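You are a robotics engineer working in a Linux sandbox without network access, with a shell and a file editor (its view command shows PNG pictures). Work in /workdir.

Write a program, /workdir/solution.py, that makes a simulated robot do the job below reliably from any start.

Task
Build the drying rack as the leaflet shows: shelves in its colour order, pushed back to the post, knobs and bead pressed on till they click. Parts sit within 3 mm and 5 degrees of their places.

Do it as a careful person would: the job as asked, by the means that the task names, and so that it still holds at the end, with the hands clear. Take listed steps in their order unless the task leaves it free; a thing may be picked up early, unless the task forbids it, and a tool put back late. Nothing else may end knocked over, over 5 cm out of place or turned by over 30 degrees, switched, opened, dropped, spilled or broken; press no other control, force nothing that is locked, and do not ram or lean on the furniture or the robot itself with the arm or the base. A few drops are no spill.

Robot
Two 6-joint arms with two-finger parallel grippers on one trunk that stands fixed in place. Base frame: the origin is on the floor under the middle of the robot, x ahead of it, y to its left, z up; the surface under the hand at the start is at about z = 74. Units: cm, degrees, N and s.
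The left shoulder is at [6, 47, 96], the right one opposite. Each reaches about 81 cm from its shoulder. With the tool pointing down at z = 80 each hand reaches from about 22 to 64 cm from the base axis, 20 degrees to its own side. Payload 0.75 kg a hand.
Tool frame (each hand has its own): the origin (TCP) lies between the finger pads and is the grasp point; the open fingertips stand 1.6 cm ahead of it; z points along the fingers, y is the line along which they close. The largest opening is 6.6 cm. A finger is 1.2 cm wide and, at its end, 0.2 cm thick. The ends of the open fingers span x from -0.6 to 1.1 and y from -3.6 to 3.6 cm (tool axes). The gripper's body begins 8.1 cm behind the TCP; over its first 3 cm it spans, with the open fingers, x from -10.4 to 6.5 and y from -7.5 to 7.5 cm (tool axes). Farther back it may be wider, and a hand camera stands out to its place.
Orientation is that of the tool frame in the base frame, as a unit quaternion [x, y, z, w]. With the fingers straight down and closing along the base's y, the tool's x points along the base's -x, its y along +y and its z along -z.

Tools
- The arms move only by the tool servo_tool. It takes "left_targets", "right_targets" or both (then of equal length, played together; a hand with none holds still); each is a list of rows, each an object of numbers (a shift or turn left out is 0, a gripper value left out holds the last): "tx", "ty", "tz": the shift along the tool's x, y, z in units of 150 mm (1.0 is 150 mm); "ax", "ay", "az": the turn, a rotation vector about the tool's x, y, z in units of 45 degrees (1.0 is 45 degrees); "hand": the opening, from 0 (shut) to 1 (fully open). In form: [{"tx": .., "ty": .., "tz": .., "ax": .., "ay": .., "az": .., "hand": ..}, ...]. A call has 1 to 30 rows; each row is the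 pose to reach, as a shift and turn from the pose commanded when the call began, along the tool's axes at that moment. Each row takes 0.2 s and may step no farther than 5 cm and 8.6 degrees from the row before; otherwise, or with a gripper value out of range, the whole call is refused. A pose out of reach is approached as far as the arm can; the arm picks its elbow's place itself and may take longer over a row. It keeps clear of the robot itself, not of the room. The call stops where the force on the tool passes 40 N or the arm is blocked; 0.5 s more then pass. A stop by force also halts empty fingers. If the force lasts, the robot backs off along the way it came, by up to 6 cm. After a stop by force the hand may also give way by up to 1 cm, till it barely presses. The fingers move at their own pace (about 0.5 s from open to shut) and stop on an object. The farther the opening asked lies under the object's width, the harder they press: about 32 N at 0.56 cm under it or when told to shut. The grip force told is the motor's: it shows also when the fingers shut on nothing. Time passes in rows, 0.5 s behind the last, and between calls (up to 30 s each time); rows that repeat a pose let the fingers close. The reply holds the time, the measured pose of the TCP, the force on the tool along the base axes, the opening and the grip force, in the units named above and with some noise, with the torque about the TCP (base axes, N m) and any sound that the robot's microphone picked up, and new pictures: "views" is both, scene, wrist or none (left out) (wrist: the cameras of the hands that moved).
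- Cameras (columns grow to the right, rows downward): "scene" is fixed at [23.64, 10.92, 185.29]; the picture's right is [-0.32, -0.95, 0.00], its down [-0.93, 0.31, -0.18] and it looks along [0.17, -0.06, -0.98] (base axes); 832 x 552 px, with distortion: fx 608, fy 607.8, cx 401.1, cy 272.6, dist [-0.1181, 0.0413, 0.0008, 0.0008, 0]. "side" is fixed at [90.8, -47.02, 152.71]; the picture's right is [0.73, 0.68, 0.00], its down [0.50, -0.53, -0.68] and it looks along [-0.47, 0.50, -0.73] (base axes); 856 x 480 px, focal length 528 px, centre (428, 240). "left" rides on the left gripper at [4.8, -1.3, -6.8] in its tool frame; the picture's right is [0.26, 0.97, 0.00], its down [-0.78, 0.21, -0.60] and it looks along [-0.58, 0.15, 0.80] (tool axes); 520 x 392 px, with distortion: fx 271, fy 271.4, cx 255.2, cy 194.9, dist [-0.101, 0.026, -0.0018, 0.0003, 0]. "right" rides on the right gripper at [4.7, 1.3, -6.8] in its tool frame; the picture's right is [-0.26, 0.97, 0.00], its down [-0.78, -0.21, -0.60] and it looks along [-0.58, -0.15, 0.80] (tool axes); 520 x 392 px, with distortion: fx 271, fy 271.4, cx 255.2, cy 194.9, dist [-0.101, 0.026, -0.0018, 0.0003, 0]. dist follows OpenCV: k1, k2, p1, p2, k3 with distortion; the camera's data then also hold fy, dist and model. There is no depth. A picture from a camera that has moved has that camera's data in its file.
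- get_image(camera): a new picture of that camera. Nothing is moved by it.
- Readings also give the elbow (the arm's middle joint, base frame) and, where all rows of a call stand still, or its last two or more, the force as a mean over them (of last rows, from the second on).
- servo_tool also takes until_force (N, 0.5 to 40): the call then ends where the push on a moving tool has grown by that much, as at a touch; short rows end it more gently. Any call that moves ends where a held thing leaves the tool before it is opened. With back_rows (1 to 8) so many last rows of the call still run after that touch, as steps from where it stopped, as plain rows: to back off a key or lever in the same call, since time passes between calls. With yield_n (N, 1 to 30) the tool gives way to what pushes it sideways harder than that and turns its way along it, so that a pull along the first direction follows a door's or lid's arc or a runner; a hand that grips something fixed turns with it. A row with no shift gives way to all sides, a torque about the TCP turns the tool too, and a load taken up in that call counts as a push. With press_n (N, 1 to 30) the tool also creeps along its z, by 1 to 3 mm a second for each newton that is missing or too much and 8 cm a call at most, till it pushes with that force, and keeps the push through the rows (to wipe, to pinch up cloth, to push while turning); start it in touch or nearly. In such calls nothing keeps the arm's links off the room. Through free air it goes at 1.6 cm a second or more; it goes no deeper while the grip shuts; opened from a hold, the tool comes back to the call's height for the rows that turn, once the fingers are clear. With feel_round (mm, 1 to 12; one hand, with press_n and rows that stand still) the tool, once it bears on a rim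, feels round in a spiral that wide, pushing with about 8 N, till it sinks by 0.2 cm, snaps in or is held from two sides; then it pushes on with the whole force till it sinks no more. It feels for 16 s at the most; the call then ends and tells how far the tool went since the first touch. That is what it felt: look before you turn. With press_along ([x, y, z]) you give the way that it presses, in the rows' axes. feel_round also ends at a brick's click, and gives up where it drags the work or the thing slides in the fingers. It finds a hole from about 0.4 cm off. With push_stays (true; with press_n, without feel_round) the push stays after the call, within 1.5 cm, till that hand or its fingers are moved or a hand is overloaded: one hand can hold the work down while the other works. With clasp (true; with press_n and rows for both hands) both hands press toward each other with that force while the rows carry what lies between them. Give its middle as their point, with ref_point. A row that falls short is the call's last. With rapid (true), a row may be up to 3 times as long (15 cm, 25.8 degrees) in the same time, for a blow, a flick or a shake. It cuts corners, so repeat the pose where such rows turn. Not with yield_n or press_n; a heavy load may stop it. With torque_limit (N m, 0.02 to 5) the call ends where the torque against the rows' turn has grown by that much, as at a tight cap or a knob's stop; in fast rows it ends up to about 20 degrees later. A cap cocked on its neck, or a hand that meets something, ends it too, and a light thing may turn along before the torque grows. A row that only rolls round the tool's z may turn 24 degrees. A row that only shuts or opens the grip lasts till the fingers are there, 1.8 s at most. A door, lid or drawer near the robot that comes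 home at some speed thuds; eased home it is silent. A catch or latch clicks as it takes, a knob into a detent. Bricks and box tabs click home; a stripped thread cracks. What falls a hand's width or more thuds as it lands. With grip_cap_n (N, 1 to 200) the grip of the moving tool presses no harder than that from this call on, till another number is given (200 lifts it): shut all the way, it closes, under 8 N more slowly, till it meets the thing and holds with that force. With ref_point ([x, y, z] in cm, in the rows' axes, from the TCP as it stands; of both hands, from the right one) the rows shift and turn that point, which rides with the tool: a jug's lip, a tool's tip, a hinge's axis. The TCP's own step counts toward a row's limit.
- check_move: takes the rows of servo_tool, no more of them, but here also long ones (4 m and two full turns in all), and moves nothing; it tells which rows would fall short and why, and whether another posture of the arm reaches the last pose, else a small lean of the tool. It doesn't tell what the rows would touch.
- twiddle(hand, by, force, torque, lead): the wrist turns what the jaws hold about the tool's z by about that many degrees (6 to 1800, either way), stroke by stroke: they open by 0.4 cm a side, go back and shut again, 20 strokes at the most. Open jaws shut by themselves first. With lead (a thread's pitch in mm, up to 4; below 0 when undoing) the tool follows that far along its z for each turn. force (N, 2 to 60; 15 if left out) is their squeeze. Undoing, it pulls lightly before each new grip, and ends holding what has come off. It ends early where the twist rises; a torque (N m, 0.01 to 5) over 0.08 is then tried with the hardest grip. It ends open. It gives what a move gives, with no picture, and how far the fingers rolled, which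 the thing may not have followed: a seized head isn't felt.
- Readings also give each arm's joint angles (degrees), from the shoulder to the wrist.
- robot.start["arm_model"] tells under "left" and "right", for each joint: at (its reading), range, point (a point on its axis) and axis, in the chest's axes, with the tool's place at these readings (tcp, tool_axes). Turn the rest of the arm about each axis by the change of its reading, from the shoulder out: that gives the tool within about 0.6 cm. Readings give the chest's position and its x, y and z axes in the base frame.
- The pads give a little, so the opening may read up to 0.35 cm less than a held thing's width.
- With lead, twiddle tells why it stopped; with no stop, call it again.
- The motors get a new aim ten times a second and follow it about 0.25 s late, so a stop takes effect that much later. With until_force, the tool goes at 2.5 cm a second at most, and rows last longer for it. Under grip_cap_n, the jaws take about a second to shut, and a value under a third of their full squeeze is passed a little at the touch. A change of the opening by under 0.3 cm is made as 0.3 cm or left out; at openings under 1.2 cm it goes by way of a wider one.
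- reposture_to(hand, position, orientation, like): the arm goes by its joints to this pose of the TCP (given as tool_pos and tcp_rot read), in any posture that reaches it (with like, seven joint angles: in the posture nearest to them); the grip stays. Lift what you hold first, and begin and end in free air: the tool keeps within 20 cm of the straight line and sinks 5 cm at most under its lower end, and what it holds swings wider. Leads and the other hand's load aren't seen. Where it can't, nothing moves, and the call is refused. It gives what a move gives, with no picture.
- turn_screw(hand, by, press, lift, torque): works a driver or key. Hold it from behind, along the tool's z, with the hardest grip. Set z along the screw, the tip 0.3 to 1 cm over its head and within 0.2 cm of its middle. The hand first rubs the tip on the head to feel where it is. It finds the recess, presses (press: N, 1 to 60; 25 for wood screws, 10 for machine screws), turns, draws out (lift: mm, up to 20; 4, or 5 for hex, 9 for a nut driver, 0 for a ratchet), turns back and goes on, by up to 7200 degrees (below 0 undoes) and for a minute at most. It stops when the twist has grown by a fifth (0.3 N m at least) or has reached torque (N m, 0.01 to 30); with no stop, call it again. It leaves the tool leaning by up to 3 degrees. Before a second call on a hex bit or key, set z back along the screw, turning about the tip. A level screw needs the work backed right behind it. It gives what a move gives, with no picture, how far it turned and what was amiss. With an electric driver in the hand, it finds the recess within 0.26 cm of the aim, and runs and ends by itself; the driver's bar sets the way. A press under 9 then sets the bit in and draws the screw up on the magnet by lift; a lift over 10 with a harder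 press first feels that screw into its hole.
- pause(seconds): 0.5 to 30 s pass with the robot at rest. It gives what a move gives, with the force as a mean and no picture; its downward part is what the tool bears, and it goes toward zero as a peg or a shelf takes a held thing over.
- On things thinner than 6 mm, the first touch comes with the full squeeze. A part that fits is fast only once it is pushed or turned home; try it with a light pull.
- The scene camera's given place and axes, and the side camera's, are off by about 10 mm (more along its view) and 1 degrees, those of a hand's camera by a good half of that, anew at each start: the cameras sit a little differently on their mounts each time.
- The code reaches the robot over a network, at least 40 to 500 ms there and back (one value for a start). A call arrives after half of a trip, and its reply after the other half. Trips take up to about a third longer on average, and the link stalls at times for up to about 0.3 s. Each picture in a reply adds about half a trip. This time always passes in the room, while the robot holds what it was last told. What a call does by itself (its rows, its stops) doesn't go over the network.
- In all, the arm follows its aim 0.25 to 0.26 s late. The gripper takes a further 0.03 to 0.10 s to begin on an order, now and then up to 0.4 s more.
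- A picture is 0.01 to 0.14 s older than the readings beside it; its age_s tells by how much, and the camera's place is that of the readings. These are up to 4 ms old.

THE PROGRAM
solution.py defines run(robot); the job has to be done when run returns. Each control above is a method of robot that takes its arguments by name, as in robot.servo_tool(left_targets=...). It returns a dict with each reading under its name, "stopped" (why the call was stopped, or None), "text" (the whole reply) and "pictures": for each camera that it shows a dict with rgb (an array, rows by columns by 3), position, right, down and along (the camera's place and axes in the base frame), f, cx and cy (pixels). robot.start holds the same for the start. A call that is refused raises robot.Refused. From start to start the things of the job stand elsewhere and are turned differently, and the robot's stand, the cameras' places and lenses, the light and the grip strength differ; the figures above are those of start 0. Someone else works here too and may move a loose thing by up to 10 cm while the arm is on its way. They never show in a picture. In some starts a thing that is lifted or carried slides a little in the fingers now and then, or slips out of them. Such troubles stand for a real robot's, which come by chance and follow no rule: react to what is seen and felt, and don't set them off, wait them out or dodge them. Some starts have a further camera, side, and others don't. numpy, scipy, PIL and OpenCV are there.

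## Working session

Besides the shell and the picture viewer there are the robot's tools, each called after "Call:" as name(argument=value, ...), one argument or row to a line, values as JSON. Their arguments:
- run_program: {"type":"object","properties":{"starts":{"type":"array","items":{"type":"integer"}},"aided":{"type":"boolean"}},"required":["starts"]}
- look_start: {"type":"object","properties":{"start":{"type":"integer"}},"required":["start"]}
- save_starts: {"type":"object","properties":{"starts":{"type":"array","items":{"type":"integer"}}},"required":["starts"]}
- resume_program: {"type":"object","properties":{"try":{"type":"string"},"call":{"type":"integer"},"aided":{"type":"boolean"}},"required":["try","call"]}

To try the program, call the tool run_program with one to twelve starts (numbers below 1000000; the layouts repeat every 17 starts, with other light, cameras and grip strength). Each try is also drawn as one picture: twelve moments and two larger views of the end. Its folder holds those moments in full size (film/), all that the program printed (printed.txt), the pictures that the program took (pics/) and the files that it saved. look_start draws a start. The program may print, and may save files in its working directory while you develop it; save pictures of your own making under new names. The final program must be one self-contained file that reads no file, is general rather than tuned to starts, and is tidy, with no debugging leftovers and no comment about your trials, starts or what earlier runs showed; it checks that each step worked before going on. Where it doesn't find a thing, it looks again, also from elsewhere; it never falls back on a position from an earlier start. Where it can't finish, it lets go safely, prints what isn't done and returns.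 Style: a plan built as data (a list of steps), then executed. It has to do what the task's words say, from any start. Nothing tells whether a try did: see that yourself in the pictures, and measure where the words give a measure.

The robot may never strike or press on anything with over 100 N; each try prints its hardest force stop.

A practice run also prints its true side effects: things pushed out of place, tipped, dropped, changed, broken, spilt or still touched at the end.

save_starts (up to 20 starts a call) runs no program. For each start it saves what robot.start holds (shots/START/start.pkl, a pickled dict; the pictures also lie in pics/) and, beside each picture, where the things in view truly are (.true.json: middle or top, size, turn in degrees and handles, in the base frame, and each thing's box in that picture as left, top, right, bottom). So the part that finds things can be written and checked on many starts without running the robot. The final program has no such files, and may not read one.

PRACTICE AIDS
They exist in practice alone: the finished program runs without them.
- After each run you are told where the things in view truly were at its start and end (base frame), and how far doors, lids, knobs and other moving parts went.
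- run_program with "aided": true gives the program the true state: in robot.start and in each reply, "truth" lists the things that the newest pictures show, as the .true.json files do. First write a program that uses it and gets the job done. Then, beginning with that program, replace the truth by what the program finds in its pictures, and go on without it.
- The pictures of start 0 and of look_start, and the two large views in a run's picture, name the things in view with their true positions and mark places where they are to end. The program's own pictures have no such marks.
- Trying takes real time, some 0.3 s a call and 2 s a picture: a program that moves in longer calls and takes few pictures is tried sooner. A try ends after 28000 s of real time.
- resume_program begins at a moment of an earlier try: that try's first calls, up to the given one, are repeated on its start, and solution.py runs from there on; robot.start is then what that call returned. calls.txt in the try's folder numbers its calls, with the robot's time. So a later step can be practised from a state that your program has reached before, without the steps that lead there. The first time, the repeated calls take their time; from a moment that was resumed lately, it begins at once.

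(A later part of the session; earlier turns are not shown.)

```bash
cd /workdir; cat src/n_job.py src/k_hands.py
```

```text
# ------------------------------------------------------------------- the job

ATTEMPTS = 10


class Worker(Builder):
    """Carries out steps, and after a trouble gets to where the step can be tried again."""

    def perform(self, step):
        """Try a step until it is done; the last trouble is returned if it cannot be."""
        trouble, self.latest = None, None
        for attempt in range(ATTEMPTS):
            try:
                if trouble:
                    self.recover(trouble, attempt)
                step.action(self, *step.arguments)
                return None
            except Trouble as new:
                trouble = new
                print("%s: %s" % (step.text, trouble))
                trace("trouble", trouble)
        return trouble

    def recover(self, trouble, attempt):
        """Free the hands, and find again what has fallen or been moved. Every third time, start with a new hold."""
        if isinstance(trouble, Missing):
            self.lost.add(trouble.name)
        elif self.latest and attempt > 1:
            self.failed.append(self.latest)
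        if attempt > 2:
            self.clutter = Boxes.of()
        for hand in self.free_hands(np.zeros(3)):
            self.venture(self.retreat, hand)
        for hold in list(self.holds.values()):
            self.rescue(hold, hold.name not in SOCKETS and (attempt % 3 == 0 or bool(self.lost - {"base"})))
        if self.lost:
            self.lost.update(self.review())
        for name in sorted(self.lost, key=lambda name: (name not in BOARDS, name != "base")):
            self.find(name)
            self.lost.remove(name)

    def retreat(self, hand):
        """Draw an empty hand back from whatever it is close to."""
        if self.space(hand, self.arms.opening[hand]).room([self.arms.posture(hand)])[0] < 1.0:
            self.arms.grip(hand, self.arms.opening[hand] + 0.6)
            self.arms.line(hand, backed(self.arms.tool(hand), HOVER * 0.75), 1.0, free=False)
        self.arms.grip(hand, OPEN)

    def rescue(self, hold, put_down):
        """See what has become of a held thing, draw it out of its seat, and put it down if that is wanted."""
        name, hand, belief = hold.name, hold.hand, self.belief
        if name in self.clicked:
            return self.leave(hold, [hand], True)
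        gone = self.arms.grip(hand, 0) < min(0.5, hold.grip.width - 0.4)
        if gone or name == "base":
            inside = self.engaged and self.short(hold) < self.seats[name].gates[0].short
            self.engaged = None
            self.let_go(hold, self.seats[name].parent if inside else None)
            self.arms.grip(hand, OPEN)
            self.lost.add(name)
            return
        if self.engaged:
            self.engaged = None
            self.draw_out(hold)
        belief.loosen(name, self.eyes.in_fingers(name, SLIPPED * 2))
        if not self.eyes.look(hand, name) or put_down:
            self.put_aside(hold)

    @staticmethod
    def venture(action, *arguments):
        """Do something that can be done without."""
        try:
            action(*arguments)
        except Trouble as trouble:
            print("while getting clear: %s" % trouble)

    def give_up(self):
        """Let go safely, and take the hands away."""
        for hold in list(self.holds.values()):
            self.venture(self.rescue, hold, True)
        for hand in self.free_hands(np.zeros(3)):
            self.venture(self.retreat, hand)
            self.venture(self.rest, hand, ASIDE)


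@dataclass
class Step:
    text: str
    action: object
    arguments: tuple = ()


PLAN = [
    Step("look over the table", Worker.survey),
    Step("read the leaflet", Worker.take_order),
    Step("set the base straight", Worker.square_base),
    *[Step("fit the " + name, Worker.fit, (name,)) for name in ("left panel", "right panel", "post")],
    Step("make room for the shelves", Worker.push_base),
    *[Step("fit the " + name, Worker.fit, (name,)) for name in ("yoke", "rod")],
    Step("press the bead on", Worker.fit_bead),
    *[step for level in range(len(RAILS)) for step in (Step("slide shelf %d in" % (level + 1), Worker.fit_shelf, (level,)),
                                                       Step("press knob %d on" % (level + 1), Worker.fit_knob, (level,)))],
    Step("check the rack", Worker.check),
    Step("take the hands away", Worker.stand_aside),
]


def run(robot):
    worker = Worker(robot)
    for number, step in enumerate(PLAN):
        if worker.perform(step):
            worker.give_up()
            print("Not done: " + "; ".join(left.text for left in PLAN[number:]))
            return
    print("The rack is built.")
# ------------------------------------------------------- taking and carrying

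REST = np.array([30, -18, 112, 0, 80, 0]) * DEG
ASIDE = np.array([88, -16, 112, 0, 80, 0]) * DEG
HOVER = 5.5
SPARE = 1.3
LIFT = 3.0
AWKWARD = 5.0
UNSEEN = Boxes.of((26, 60, -80, 80, TABLE, 96), (60, 100, -45, 45, TABLE, 101))
FLAT = spread((50, 50, 0.03), (0.1, 0.1, 500))


@dataclass
class Hold:
    """How a thing is taken: by which hand and grip, turned how where it lies and where it goes."""
    name: str
    hand: str
    grip: Grip
    take: np.ndarray
    put: np.ndarray
    origin: np.ndarray = None


def backed(T, cm):
    return T @ shift(z=-cm)


def lifted(T):
    return [T, moved(T, EZ * LIFT)]


def pecks(radius):
    """Where to try an opening: at its middle, then round about."""
    return np.array([(0, 0)] * 2 + [radius * heading(k * 0.8 * np.pi + 9 * radius)[:2] for k in range(5)])


def pokes(way, lean):
    """Poses in which shut fingers, pointing at least so much along a way, push at the origin; and their foremost points."""
    tools = np.array([frame((0, 0, 0), math.sin(tilt) * heading(swing) - math.cos(tilt) * EZ, flip * heading(swing + np.pi / 2))
                      for tilt in np.r_[0:20:5, 20:61:10] * DEG for swing in np.arange(24) * 15 * DEG for flip in (1, -1)])
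    tools = tools[(tools[:, :3, 2] @ way > lean) & (np.abs(tools[:, :3, 1] @ way) < 0.4)]
    tips = FINGERTIP + np.outer(np.clip(1.5 * tools[:, :3, 0] @ way, -0.49, 0.49), EX)
    tools[:, :3, 3] = -np.einsum("nij,nj->ni", tools[:, :3, :3], tips)
    return tools, tips


class Hands:
    """Moves that any step needs: getting about, looking, taking and letting go."""

    def __init__(self, robot):
        self.belief = Belief()
        self.arms = Arms(robot, self.belief)
        self.eyes = Eyes(robot, self.belief, self.arms)
        self.fixed, self.clutter, self.reserved = [FURNITURE, UNSEEN], Boxes.of(), Boxes.of()
        self.holds, self.latest, self.failed = {}, None, []

    def things(self):
        return [name for name in KINDS if name in self.belief.local]

    def boxes(self, name, origin=None):
        return KINDS[name].boxes.at(self.belief.pose(name, origin))

    def held(self, hand):
        return [name for name in self.things() if self.belief.holder(name) == hand]

    def arm(self, hand):
        return Boxes.join([arm_boxes(hand, self.arms.posture(hand), self.arms.opening[hand])]
                          + [self.boxes(name) for name in self.held(hand)])

    def space(self, hand, opening, touch=(), without=(), more=(), alone=False):
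        """What the arm has to keep clear of; alone leaves out the other arm and what either holds."""
        lying = [n for n in self.things() if not self.belief.holder(n) and n not in (*touch, *without)]
        obstacles = self.fixed + [self.clutter] + [self.boxes(n) for n in lying] + list(more) + ([] if alone else [self.arm(OTHER[hand])])
        load = [] if alone else [self.boxes(n, hand) for n in self.held(hand)]
        return Space(hand, opening, obstacles, [self.boxes(n) for n in touch], Boxes.join(load) if load else None)

    def go(self, hand, q, opening=None):
        """Take the arm to a posture along a clear route."""
        if q is None:
            raise Trouble("out of the %s arm's reach" % hand)
        start = self.arms.posture(hand)
        if joint_way(start, q) < 0.5 and opening is None:
            return
        width = max(self.arms.opening[hand], opening or 0)

        def plan():
            apart = arm_boxes(hand, q, width).room(self.arm(OTHER[hand])).min() > 0.8
            return self.space(hand, width).route(start, q) if apart else None

        route = plan()
        if route is None and not self.held(OTHER[hand]) and not self.resting(OTHER[hand]):
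            self.rest(OTHER[hand])
            route = plan()
        if route is None:
            raise NoWay("no clear way for the %s arm" % hand)
        self.arms.follow(hand, route, opening, 0.8 if self.held(hand) else 1.2)

    def travel(self, hand, goal, opening=None):
        self.go(hand, posture(hand, goal), opening)

    def rest(self, hand, where=REST):
        self.go(hand, where * [-SIDE[hand], 1, 1, 1, 1, 1])

    def resting(self, hand):
        return any(joint_way(self.arms.posture(hand), q * [-SIDE[hand], 1, 1, 1, 1, 1]) < 4 for q in (REST, ASIDE))

    def sweep(self, hand, poses, opening):
        """The room that an arm takes up at some tool poses."""
        postures = [posture(hand, T) for T in poses]
        return Boxes.join([arm_boxes(hand, q, opening) for q in postures if q is not None])

    def make_way(self, hand, poses):
        """Put the other arm to rest if it stands where this one is to work."""
        if not self.held(OTHER[hand]) and self.arm(OTHER[hand]).room(self.sweep(hand, poses, OPEN)).min() < 2.5:
            self.rest(OTHER[hand])

    def viewpoints(self, hand, points, far, way=None, avoid=(), screens=(), shun=()):
        """Postures from which the hand's camera sees the points, the best first.

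        The first points count most; way is the wanted line of sight, and the longer, the more it is wanted.
        The camera is rather not near the places in shun.
        """
        points = np.reshape(points, (-1, 3))
        middle, mount = points.mean(0), self.belief.local[hand + " camera"]
        outward = math.atan2(*(middle - shoulder(hand))[1::-1])
        sight = mount[:3, :3] @ unit([0, -0.3, 1])
        leans = [(0, 0), (20, 180)] + [(tilt, swing) for tilt in (20, 40, 60) for swing in (-50, -25, 0, 25, 50)]
        tilt, swing, roll, cm = np.array([(*lean, roll, cm) for lean in leans for roll in range(0, 360, 20)
                                          for cm in (far, far * 1.25, far * 1.55)]).T
        R = about(2, outward + swing * DEG) @ about(1, np.pi - tilt * DEG) @ about(2, roll * DEG)
        found, good = postures_for(hand, pose(middle - R @ mount[:3, 3] - R @ sight * cm[:, None], R))
        costs = 0.5 * strain(found) + joint_way(self.arms.posture(hand), found) / 60 + (cm / far - 1) * 1.5
        costs += 0 if way is None else 6 * (norm(way) - R @ sight @ way)
        costs += sum(3 * np.exp(-np.sum((R @ sight - unit(middle - place)) ** 2, 1) / 0.2) for place in shun)
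        found, costs = found[good], costs[good]
        if not len(found):
            return []
        room = self.space(hand, OPEN, more=avoid).room(found)
        blocks = Boxes.join([self.boxes(n) for n in self.things() if n not in BOARDS
                             and self.belief.holder(n) is None] + list(screens))
        good = []
        for cost, q, left in zip(costs, found, room):
            if left >= SAFE_GAP:
                T = forward(hand, q)
                eye = apply(T, mount[:3, 3])
                near = points + unit(eye - points) * 0.6
                hidden = Boxes.join([blocks, finger_boxes(OPEN - 1).at(T), finger_boxes(OPEN).at(T)]).hides(eye, near, -0.05)
                seen = apply(inv(T @ mount), points)
                hidden |= (np.abs(seen[:, :2]) > seen[:, 2:] * [0.85, 0.66]).any(1)
                lost = np.average(hidden, weights=1 / (1.0 + np.arange(len(points))))
                if lost < 0.6:
                    good.append((cost + 8 * lost, q))
        return [q for _, q in sorted(good, key=lambda item: item[0])]

    def watch(self, hand, *wishes):
        """Take an empty hand's camera to one of its viewpoints; False if there is no such place."""
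        for q in [] if self.held(hand) else self.viewpoints(hand, *wishes)[:2]:
            try:
                self.go(hand, q, OPEN)
                return True
            except NoWay:
                continue
        return False

    @staticmethod
    def rate(space, tools):
        """How much each line of tool poses is disliked, without bound if it cannot be had; it is entered at its first."""
        _, across, down = np.moveaxis(tools[..., 0, 2, :3], -1, 0)
        postures, good = line_postures(space.hand, np.concatenate([backed(tools[..., :1, :, :], HOVER * 0.8), tools], -3))
        strains = strain(postures)
        costs = strains[..., 1] + 0.4 * strains.max(-1) + 6 * np.abs(across)
        good = good[..., -1] & (np.abs(across) < 0.5) & (down < -0.4)
        if good.any():
            rooms = space.rooms(postures[good].reshape(-1, 6)).reshape(3, good.sum(), -1).min(2)
            fingers, body = rooms[0], rooms[1:].min(0)
            costs[good] += 2 * np.maximum(0.1 - fingers, 0) + 12 * np.maximum(-fingers, 0) + 1.2 * np.maximum(1.6 - body, 0) ** 2
            good[good] = (fingers > -0.35) & (body > 0)
        return np.where(good, costs, np.inf)

    def options(self, name, path, hands=tuple(SIDE), more=(), without=()):
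        """The ways to hold a thing at path[0] and along the other poses: cost and turn by hand and grip."""
        kind, found = KINDS[name], {}
        opening = min(OPEN, max(grip.width for grip in kind.grips) + SPARE)
        tools = np.array(path) @ (np.array(kind.turns) @ np.array([[grip.tool] for grip in kind.grips]))[:, :, None]
        for hand in hands:
            space = self.space(hand, opening, without=[name, *without], more=more, alone=True)
            space.all = Boxes.join([space.all, kind.boxes.at(path[0])])
            for number, costs in enumerate(self.rate(space, tools)):
                if np.isfinite(costs.min()):
                    grip = kind.grips[number]
                    shun = sum(1.0 + 1.5 * (hold.grip is grip) for hold in self.failed if (hold.name, hold.hand) == (name, hand))
                    found[hand, number] = costs.min() + grip.cost / 2 + shun / 2, kind.turns[costs.argmin()]
        return found

    def ground(self, points):
        """The height of the table or board under each point."""
        on = [(np.abs(apply(inv(self.belief.pose(n)), points)[..., :2]) < BOARD_HALF).all(-1)
              for n in BOARDS if n in self.belief.local]
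        return TABLE + BOARD * np.any(on, axis=0)

    def spots(self, name):
        """Poses in which the thing can be set down, clear of all else and near to either hand."""
        kind, found = KINDS[name], []
        others = Boxes.join([self.boxes(n)[int(n in BOARDS):].columns(1.2 * self.belief.rides(n, "base"))
                             for n in self.things() if not self.belief.rides(n, name)] + [self.clutter, self.reserved])
        grid = np.array([(x, y, 0) for x in np.arange(30, 58, 2.0) for y in np.arange(-50, 51, 2.0)])
        outline = kind.shape.corners - kind.shape.centre
        for rest in kind.rests:
            spins = len(kind.turns) > 4 and abs(rest[2, 2]) > 0.9
            for R in [turn(EZ, a * DEG) @ rest for a in range(0, 1 if spins else 360, 45)]:
                under = self.ground(grid[:, None] + (outline + unit(outline) * 0.8) @ R[:3, :3].T)
                middle = apply(R, kind.shape.centre) * [1, 1, 0]
                poses = np.array([moved(R, p - middle + EZ * z) for p, z in zip(grid, under[:, 0])])
                room = kind.boxes.at(poses).room(others).reshape(len(poses), -1).min(1)
                costs = np.linalg.norm(grid - [[(40, 16, 0)], [(40, -16, 0)], [(34, 0, 0)]], axis=2) - 6 * room
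                costs[:, (room < 0.8) | (np.ptp(under, axis=1) > 0)] = np.inf
                found += [poses[index] for index in set(costs.argmin(1)) if np.isfinite(costs.min())]
        return found

    def choose(self, name, path, hands=tuple(SIDE), more=()):
        """How to take a thing toward path[0], and where to set it down on the way if one hold will not do."""
        corners = apply(self.belief.pose(name), KINDS[name].shape.corners)
        places = [moved(self.belief.pose(name), EZ * np.clip(np.max(self.ground(corners) - corners[:, 2]), 0, BOARD)), None]
        options = [self.options(name, lifted(places[0])), self.options(name, path, hands, more)]

        def best(i, j):
            return min([(options[i][key][0] + options[j][key][0], key) for key in options[i] if key in options[j]],
                       default=(np.inf, None))

        if best(0, 1)[0] > AWKWARD and options[0] and options[1]:
            places += self.spots(name)
            options += [self.options(name, lifted(T)) for T in places[2:]]
        stops = shortest_path([[best(i, j)[0] + AWKWARD * 0.7 for j in range(len(places))] for i in range(len(places))])
        if stops is None:
            raise Missing(name, "cannot be taken to its place as it lies")
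        hand, number = key = best(0, stops[1])[1]
        take, put = options[0][key][1], options[stops[1]][key][1]
        trace("note", "choice %s %s cost %.1f grip %d stops %d" % (name, hand, best(0, stops[1])[0], number, len(stops)))
        return Hold(name, hand, KINDS[name].grips[number], take, put @ inv(take)), places[stops[1]]

    def pinch(self, hold):
        """Bring the fingers to a thing, by sight, and shut them on it."""
        name, hand, arms, width = hold.name, hold.hand, self.arms, hold.grip.width

        def goal():
            return self.belief.pose(name) @ hold.take @ hold.grip.tool

        self.make_way(hand, [goal(), backed(goal(), HOVER)])
        for _ in range(3):
            before = goal()
            self.travel(hand, backed(before, HOVER * 0.8), OPEN)
            if not self.eyes.look(hand, name):
                raise Missing(name)
            if gap(before, goal())[0] < 1.2 and gap(before, goal())[1] < 10 * DEG:
                break
        arms.line(hand, backed(goal(), 3.0), 0.9, min(OPEN, width + self.spare(name)))
        arms.line(hand, backed(goal(), 1.7), 0.7, point=FINGERTIP)
        arms.settle(hand, backed(goal(), 1.6), FINGERTIP, goal()[:3, 2], 0.1)
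        arms.line(hand, goal(), 0.6, free=False, point=FINGERTIP)
        trace("miss", "take", arms.miss(hand, goal(), FINGERTIP))
        if 0.35 < norm(arms.miss(hand, goal(), FINGERTIP)) < 0.8:
            arms.line(hand, goal(), 0.3, free=False, point=FINGERTIP)
        if norm(arms.miss(hand, goal(), FINGERTIP)) > 0.45:
            arms.line(hand, backed(goal(), HOVER * 0.8), free=False)
            self.belief.loosen(name, SHIFTED / 4)
            raise Trouble("the fingers did not get down to the " + name)
        arms.settle(hand, goal(), FINGERTIP, goal()[:3, 2], 0.12, 1)
        found = arms.grip(hand, 0)
        trace("note", "grip %s %.2f for %.2f, force %s" % (name, found, width, arms.reply[hand + "_gripper_force"]))
        if not width - 0.6 < found < width + 0.3:
            arms.grip(hand, width + self.spare(name))
            arms.line(hand, backed(arms.tool(hand), HOVER * 0.8))
            self.belief.loosen(name, SHIFTED)
            raise Trouble("the fingers did not shut on the %s as they should" % name)

    def take(self, hold):
        """Pinch a thing; from now on it rides with the hand."""
        name, self.latest = hold.name, hold
        self.pinch(hold)
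        self.holds[name] = hold
        hold.origin = None if self.belief.parent[name] else self.belief.pose(name)
        self.belief.attach(name, hold.hand)
        self.belief.loosen(name, self.eyes.in_fingers(name, spread((0.03, 0.1, 0.03), (1.0, 0.7, 1.0))))
        self.centre_in_fingers(name, inv(hold.take @ hold.grip.tool))

    @staticmethod
    def spare(name):
        return 0.55 if name == "base" else SPARE

    def centre_in_fingers(self, name, planned):
        """Shut fingers have the thing midway between them, with its faces along theirs."""
        belief = self.belief
        now = belief.local[name]
        rows = lever(FINGERTIP - now[:3, 3])
        d = rows @ offset(now, planned)
        information = np.diag([0, 1 / 0.03 ** 2, 0, 1 / (0.8 * DEG) ** 2, 0, 1 / (0.8 * DEG) ** 2])
        belief.learn(belief.parent[name], name, rows.T @ information @ rows, rows.T @ information @ d)

    def lift(self, hold):
        """Raise a thing clear of where it lay, and see how it sits in the fingers."""
        height = self.belief.pose(hold.name)[2, 3] + LIFT
        for _ in range(3):
            rise = height - self.belief.pose(hold.name)[2, 3]
            if rise < 0.6:
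                break
            self.arms.line(hold.hand, moved(self.arms.tool(hold.hand), EZ * rise), 0.8, free=False)
            self.eyes.look(hold.hand, hold.name)

    def set_down(self, hold, place):
        """Put a held thing down on the table or a board, or into its socket."""
        hand = hold.hand

        def goal(high):
            return moved(place @ hold.put @ inv(self.belief.local[hold.name]), EZ * high)

        self.make_way(hand, [goal(0), goal(LIFT)])
        self.travel(hand, goal(LIFT))
        socket = SOCKETS.get(hold.name, 0.0) * (place[2, 2] > 0.9)
        for aside in np.r_[pecks(0.15), pecks(0.3)]:
            self.eyes.look(hand, hold.name)
            self.arms.line(hand, moved(goal(socket + 0.8), [*aside, 0]), 0.8)
            self.arms.line(hand, moved(goal(max(socket - 0.6, -0.15)), [*aside, 0]), 0.3, free=False)
            if not socket or self.arms.tool(hand)[2, 3] < goal(socket - 0.3)[2, 3]:
                break
            self.arms.line(hand, goal(LIFT), 0.8, free=False)
        if socket:
            self.arms.line(hand, moved(self.arms.tool(hand), EZ * (goal(0) - self.arms.tool(hand))[2, 3]), 0.3, free=False)
        self.let_go(hold)
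        self.belief.loosen(hold.name, spread(0.3, 5))
        self.belief.assume(None, hold.name, place @ hold.put, FLAT)
        self.arms.grip(hand, OPEN)
        if not self.eyes.look(hand, hold.name):
            raise Missing(hold.name)

    def move_away(self, name):
        """Lay a thing on a free spot near by."""
        T = self.belief.pose(name)
        taking = self.options(name, lifted(T))
        ways = [(taking[key][0] + cost + gap(T, spot)[0] / 10, key, put, spot) for spot in self.spots(name)
                for key, (cost, put) in self.options(name, lifted(spot)).items() if key in taking]
        if not ways:
            raise Missing(name, "cannot be moved out of the way")
        _, (hand, number), put, spot = min(ways, key=lambda way: way[0])
        take = taking[hand, number][1]
        hold = Hold(name, hand, KINDS[name].grips[number], take, put @ inv(take))
        self.take(hold)
        self.lift(hold)
        self.set_down(hold, spot)

    def suit(self, hold, path, more=()):
        """Turn a held thing, as it truly sits in the fingers, the best way for a path; False if no way will do."""
        turns = np.array(KINDS[hold.name].turns)
        space = self.space(hold.hand, hold.grip.width + SPARE, more=more, alone=True)
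        costs = self.rate(space, np.array(path) @ (turns @ inv(self.belief.local[hold.name]))[:, None])
        hold.put = turns[costs.argmin()]
        return np.isfinite(costs.min())

    def put_aside(self, hold):
        """Put a held thing back where it was or into its holder, or else where there is room for it."""
        name = hold.name
        home = self.belief.pose(HOLDERS[name][0]) @ HOLDERS[name][1] if name in HOLDERS else None
        for place in (hold.origin, home, *self.spots(name)):
            if place is not None and self.suit(hold, lifted(place)):
                return self.set_down(hold, place)
        self.rest(hold.hand)
        poses = moved(self.arms.tool(hold.hand), -np.outer(np.arange(0, 30, 0.3), EZ))
        postures, good = line_postures(hold.hand, poses)
        clear = np.logical_and.accumulate(good & (self.space(hold.hand, hold.grip.width).room(postures) > 0))
        self.arms.line(hold.hand, poses[max(clear.sum() - 1, 0)], 0.8, free=False)
        self.let_go(hold)
        raise Missing(name, "was put down as it hung")

    def touch(self, name, point, way, hands=tuple(SIDE), more=(), depth=0.0, lean=0.4):
        """Bring shut fingers along a way to a point of a thing, and so far on; tell the hand and its foremost point."""
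        tools, tips = pokes(way, lean)

        def lines(shorts):
            return np.stack([moved(tools, apply(self.belief.pose(name), point) - way * d) for d in shorts], 1)

        riders = [other for other in self.things() if self.belief.rides(other, name)]
        costs = {hand: self.rate(self.space(hand, 0, riders, more=more, alone=True), lines([2.5, 0]))
                 + 0.05 * joint_way(self.arms.posture(hand), postures_for(hand, lines([0])[:, 0])[0])
                 + 2 * (1 - tools[:, :3, 2] @ way) for hand in hands if not self.held(hand)}
        hand = min(costs, key=lambda key: costs[key].min(), default=None)
        if not hand or not np.isfinite(costs[hand].min()):
            raise Trouble("no hand can push the " + name)
        best = costs[hand].argmin()
        start = lines([2.5])[best, 0]
        if len(hands) > 1:
            self.make_way(hand, [start, backed(start, HOVER)])
        self.travel(hand, backed(start, 1.5), OPEN)
        if not self.eyes.look(hand, name):
            raise Missing(name)
        self.arms.grip(hand, 0)
        start, near, end = lines([2.0, 0.7, -depth])[best]
        self.arms.line(hand, start, 0.8)
        self.arms.line(hand, near, 0.6, point=tips[best])
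        self.arms.settle(hand, near, tips[best], way, 0.15, 1)
        self.arms.line(hand, end, 0.25, free=False, point=tips[best])
        trace("miss", "poke", self.arms.miss(hand, end, tips[best]))
        return hand, tips[best]

    def draw_back(self, hand, way):
        """Take shut fingers away from what they have pushed along a way, and open them."""
        self.arms.line(hand, backed(moved(self.arms.tool(hand), -way * 2.2), 2.0), 0.8, free=False)
        self.arms.grip(hand, OPEN)

    def let_go(self, hold, parent=None):
        """Leave a held thing where it is."""
        del self.holds[hold.name]
        self.belief.attach(hold.name, parent)
        self.belief.loosen(hold.name, spread(0.08, 1.0))
        self.withdraw(hold)

    def withdraw(self, hold):
        """Open the fingers and draw them back."""
        hand = hold.hand
        self.arms.grip(hand, min(OPEN, hold.grip.width + self.spare(hold.name)))
        self.arms.line(hand, backed(self.arms.tool(hand), HOVER * 0.75), 1.0, free=False)


class NoWay(Trouble):
    """An arm cannot get to where it is wanted."""


class Missing(Trouble):
    """A thing is not where it was thought to be."""

    def __init__(self, name, how="is not where it was"):
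        super().__init__("the %s %s" % (name, how))
        self.name = name
```

```bash
cd /workdir; sed -n 298,482p src/m_rack.py
```

```text
        raise Trouble("the base did not come to its site")

    # Parts that go into a seat

    def seated(self, name, short=0.0):
        """The part's pose in the room when it is so far short of its seat."""
        seat = self.seats[name]
        return self.belief.pose(seat.parent) @ seat.before(short)

    def way(self, name):
        seat = self.seats[name]
        return self.belief.pose(seat.parent)[:3, :3] @ seat.way

    def focus(self, hold, gate):
        """Have the eyes mind the part's nose, and the mouth that it has to find."""
        name, seat = hold.name, self.seats[hold.name]
        back = inv(self.in_rack(seat.parent))
        rack = {other: back @ self.in_rack(other) for other in self.things() if self.belief.rides(other, "base")}
        self.eyes.mind("mouth", seat.parent, rack, gate.middle, gate.reach, (0.1, 0.1, 0.05))
        self.eyes.mind("nose", name, {name: np.eye(4)}, apply(inv(hold.put), seat.nose), 3.5, 0.015)

    def nose(self, hold):
        """The part's nose in the tool's frame."""
        return apply(self.belief.pose("nose", hold.hand) @ inv(hold.put), self.seats[hold.name].nose)

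    def tool_for(self, hold, short, aside=(0, 0)):
        """The tool's pose when the part is so far short of its seat, with its nose a little beside its way.

        A part that already runs through one opening is swung about it. It also swings in the
        fingers then, which the tool follows only a little way.
        """
        seat, way = self.seats[hold.name], self.way(hold.name)
        T, step = self.belief.pose("mouth") @ seat.before(short), self.across(hold.name) @ aside
        depth = seat.gates[0].short - short
        tool = inv(self.belief.pose("nose", hold.hand))
        if len(seat.gates) == 1 or depth <= 4:
            return moved(T, step) @ hold.put @ tool
        pivot, pads = apply(T, seat.nose) - way * depth, FINGERTIP - 0.7 * EZ
        swung = rotvec((inv(tool) @ hold.take @ hold.grip.tool)[:3, :3])[1]
        tool = tool @ pose(pads, about(1, swung - np.clip(swung, -8 * DEG, 8 * DEG))) @ pose(-pads)
        return pose(pivot, rot(np.cross(way, step) / depth)) @ pose(-pivot) @ T @ hold.put @ tool

    def across(self, name):
        """Two directions across a part's way in; the second is upward if the way is level."""
        return frame((0, 0, 0), self.way(name), (0.1, 0.1, 1))[:3, :2]

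    def is_level(self, name):
        return abs(self.way(name)[2]) < 0.5

    def sway(self, name):
        """How far the rack's top has given way to a part, beyond the play of its joints."""
        parent = self.seats[name].parent
        given = self.belief.pose(parent) - self.belief.pose("base") @ self.in_rack(parent)
        return max(0.0, self.way(name) @ given[:3, 3] - SWAY)

    def short(self, hold):
        """How far the part's nose is short of its seat."""
        seat = self.seats[hold.name]
        home = apply(self.belief.pose("mouth") @ seat.pose, seat.nose)
        return float(self.way(hold.name) @ (home - apply(self.arms.tool(hold.hand), self.nose(hold))))

    def fetch(self, name, hands=tuple(SIDE), more=()):
        """Take a part such that it can go into its seat; where one hold will not do, set it down in between."""
        def path():
            return [self.seated(name, d) for d in self.seats[name].shorts()]

        for hold in list(self.holds.values()):
            if hold.name == name and self.suit(hold, path(), more):
                return hold
            self.put_aside(hold)
        self.locate(name)
        for _ in range(6):
            hold, spot = self.choose(name, path(), hands, more)
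            stuck = self.placed(name)
            self.take(hold)
            (self.draw_out if stuck else self.lift)(hold)
            if spot is None:
                return hold
            self.set_down(hold, spot)
        raise Trouble("the %s cannot be taken as it has to be" % name)

    def draw_out(self, hold):
        """Draw a held part out of its seat along its own line, as it is."""
        name, seat, T = hold.name, self.seats[hold.name], self.belief.pose(hold.name)
        axis = T[:3, :3] @ (seat.way @ seat.pose[:3, :3])
        out = seat.shorts()[-1] - self.way(name) @ (self.seated(name) - T)[:3, 3]
        goal = moved(self.arms.tool(hold.hand), -axis * np.sign(axis @ self.way(name)) * max(out, 0))
        self.arms.line(hold.hand, goal, 0.7, free=False)

    def bring(self, hold):
        """Carry the part before its seat, and tell which cameras look on."""
        name, hand, seat = hold.name, hold.hand, self.seats[hold.name]
        self.focus(hold, seat.gates[0])
        poses, cameras = [self.tool_for(hold, d) for d in seat.shorts()], [hand]
        parent, opening = self.belief.pose(seat.parent), self.arms.opening[hand]
        sweep = self.sweep(hand, poses + [backed(poses[0], HOVER), moved(poses[-1], EZ * 5)], opening + SPARE)
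        loads = KINDS[name].boxes.at([T @ self.belief.local[name] for T in poses])
        way = self.belief.pose("base")[:3, :3] @ seat.sight_way
        if self.watch(OTHER[hand], apply(parent, seat.sights), 19, way, [sweep, loads],
                      [self.sweep(hand, poses[3:4], opening)], self.misses[name][-2:]):
            cameras.append(OTHER[hand])
        else:
            self.make_way(hand, poses)
        if seat.slides:
            above = moved(poses[-1], EZ * max(0.0, PLATFORM + 3 - self.seated(name)[2, 3]))
            self.travel(hand, moved(above, -self.way(name) * 1.5))
            self.sight(hold, [hand], "base")
            self.arms.line(hand, moved(self.tool_for(hold, seat.shorts()[-1]), EZ * 1.5), 1.5)
        else:
            self.travel(hand, poses[-1])
        self.engaged = hold
        self.sight(hold, cameras, "base", details=["mouth"])
        return cameras

    def marks(self, name, *more):
        """The things that show where a part's seat is; they may have been nudged."""
        marks = list(dict.fromkeys([*more, self.seats[name].parent]))
        for mark in marks:
            self.belief.loosen(mark, NUDGED[mark.split()[-1]])
        return marks

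    def sight(self, hold, cameras, *more, details=()):
        """See how the part lies to its seat."""
        name = hold.name
        marks = self.marks(name, *more)
        details = [*details, *["nose"] * bool(KINDS[name].shape.radius > 7 and name != "yoke" and "shelf" not in name)]
        self.belief.loosen(name, self.eyes.in_fingers(name, spread((0.015, 0.005, 0.015), (0.1, 0.3, 0.1))))
        looks = [self.eyes.verdicts(camera, *marks, name, *details) for camera in cameras]
        trace("nose", self, hold)
        if not any(look[name] for look in looks):
            raise Trouble("the %s cannot be seen in the fingers" % name)
        gone = [mark for mark in marks if {look[mark] for look in looks} - {None} == {False}]
        if more and marks[-1] in gone:
            raise Missing(gone[0])

    def along(self, hold, shorts, aside=(0, 0), free=False):
        """Take the part through points of its way in."""
        poses, way = [self.tool_for(hold, d, aside) for d in shorts], self.way(hold.name)
        point = self.nose(hold) if self.is_level(hold.name) else None
        path = self.arms.readings(hold.hand, poses, point, None if self.seats[hold.name].slides else way)
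        self.arms.run(hold.hand, path, free=free)

    def wiggle(self, hold, gate, aside, turned):
        """Move the nose about where it is held up, pressing lightly, and on a firm rim harder toward the end."""
        name, hand = hold.name, hold.hand
        way, nose, middle = self.way(name), self.nose(hold), self.tool_for(hold, self.short(hold), aside)
        radii = np.insert(WIGGLE, -2, [0.24] * 10 * gate.firm)
        crosswise = name == "rod" and self.short(hold) < gate.short - 0.5
        circles = np.array([radius * heading((2.4 if crosswise else 0.95) * k + turned)[:2] for k, radius in enumerate(radii)])
        path = self.arms.readings(hand, moved(middle, circles @ self.across(name).T), nose, way)
        newtons = np.maximum(1.6, np.linspace(-2, 4.5, len(path)) * gate.firm)
        self.arms.run(hand, path + np.outer(newtons, self.arms.strained(hand, path[0], nose, way)), free=False)
        self.belief.loosen(name, self.eyes.in_fingers(name, spread((0.03, 0.005, 0.03), (0.1, 0.8, 0.1))))

    def aim(self, hold, gate, aside, cameras):
        """Draw the nose back and bring it to the brink of an opening, until it is seen to stand before it."""
        brink = gate.short + (0.6 if self.is_level(hold.name) else 1.0)
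        for _ in range(3):
            self.along(hold, np.r_[np.arange(self.short(hold), brink + STROKE[0], 0.7)[1:], brink + STROKE], aside, free=True)
            self.sight(hold, cameras)
            miss = self.arms.miss(hold.hand, self.tool_for(hold, self.short(hold), aside), self.nose(hold))
            if norm(miss) < 0.25 and self.short(hold) > gate.short + 0.1:
                break

    def advance(self, hold, gate, short, aside, cameras):
        """Take the part on along its way in; False if something holds it up."""
        for attempt, over in enumerate((0, 0.15, 0.4, 0.7)):
            before = self.short(hold)
            inside = before < gate.short - 0.35
            self.along(hold, np.linspace(before, short - over * inside, 6 if before - short < 1.5 else 9)[1:], aside,
                       free=hold.name == "rod" and not attempt)
            trace("nose", self, hold)
            if self.short(hold) < short + 0.25 or self.is_level(hold.name):
                self.sight(hold, cameras)
            if self.short(hold) < short + 0.25:
                return True
            if attempt or abs(self.short(hold) - gate.short) < 0.2 or self.sway(hold.name) > 0.4:
                self.wiggle(hold, gate, aside, 2.4 * attempt)
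                trace("note", "wiggled")
                self.sight(hold, cameras)
                if self.short(hold) < short + 0.25:
                    return True
                if self.short(hold) > gate.short - (0.35 if attempt else 0.1) or self.sway(hold.name) > 0.6:
                    return False
        return self.short(hold) < short + 0.6
```

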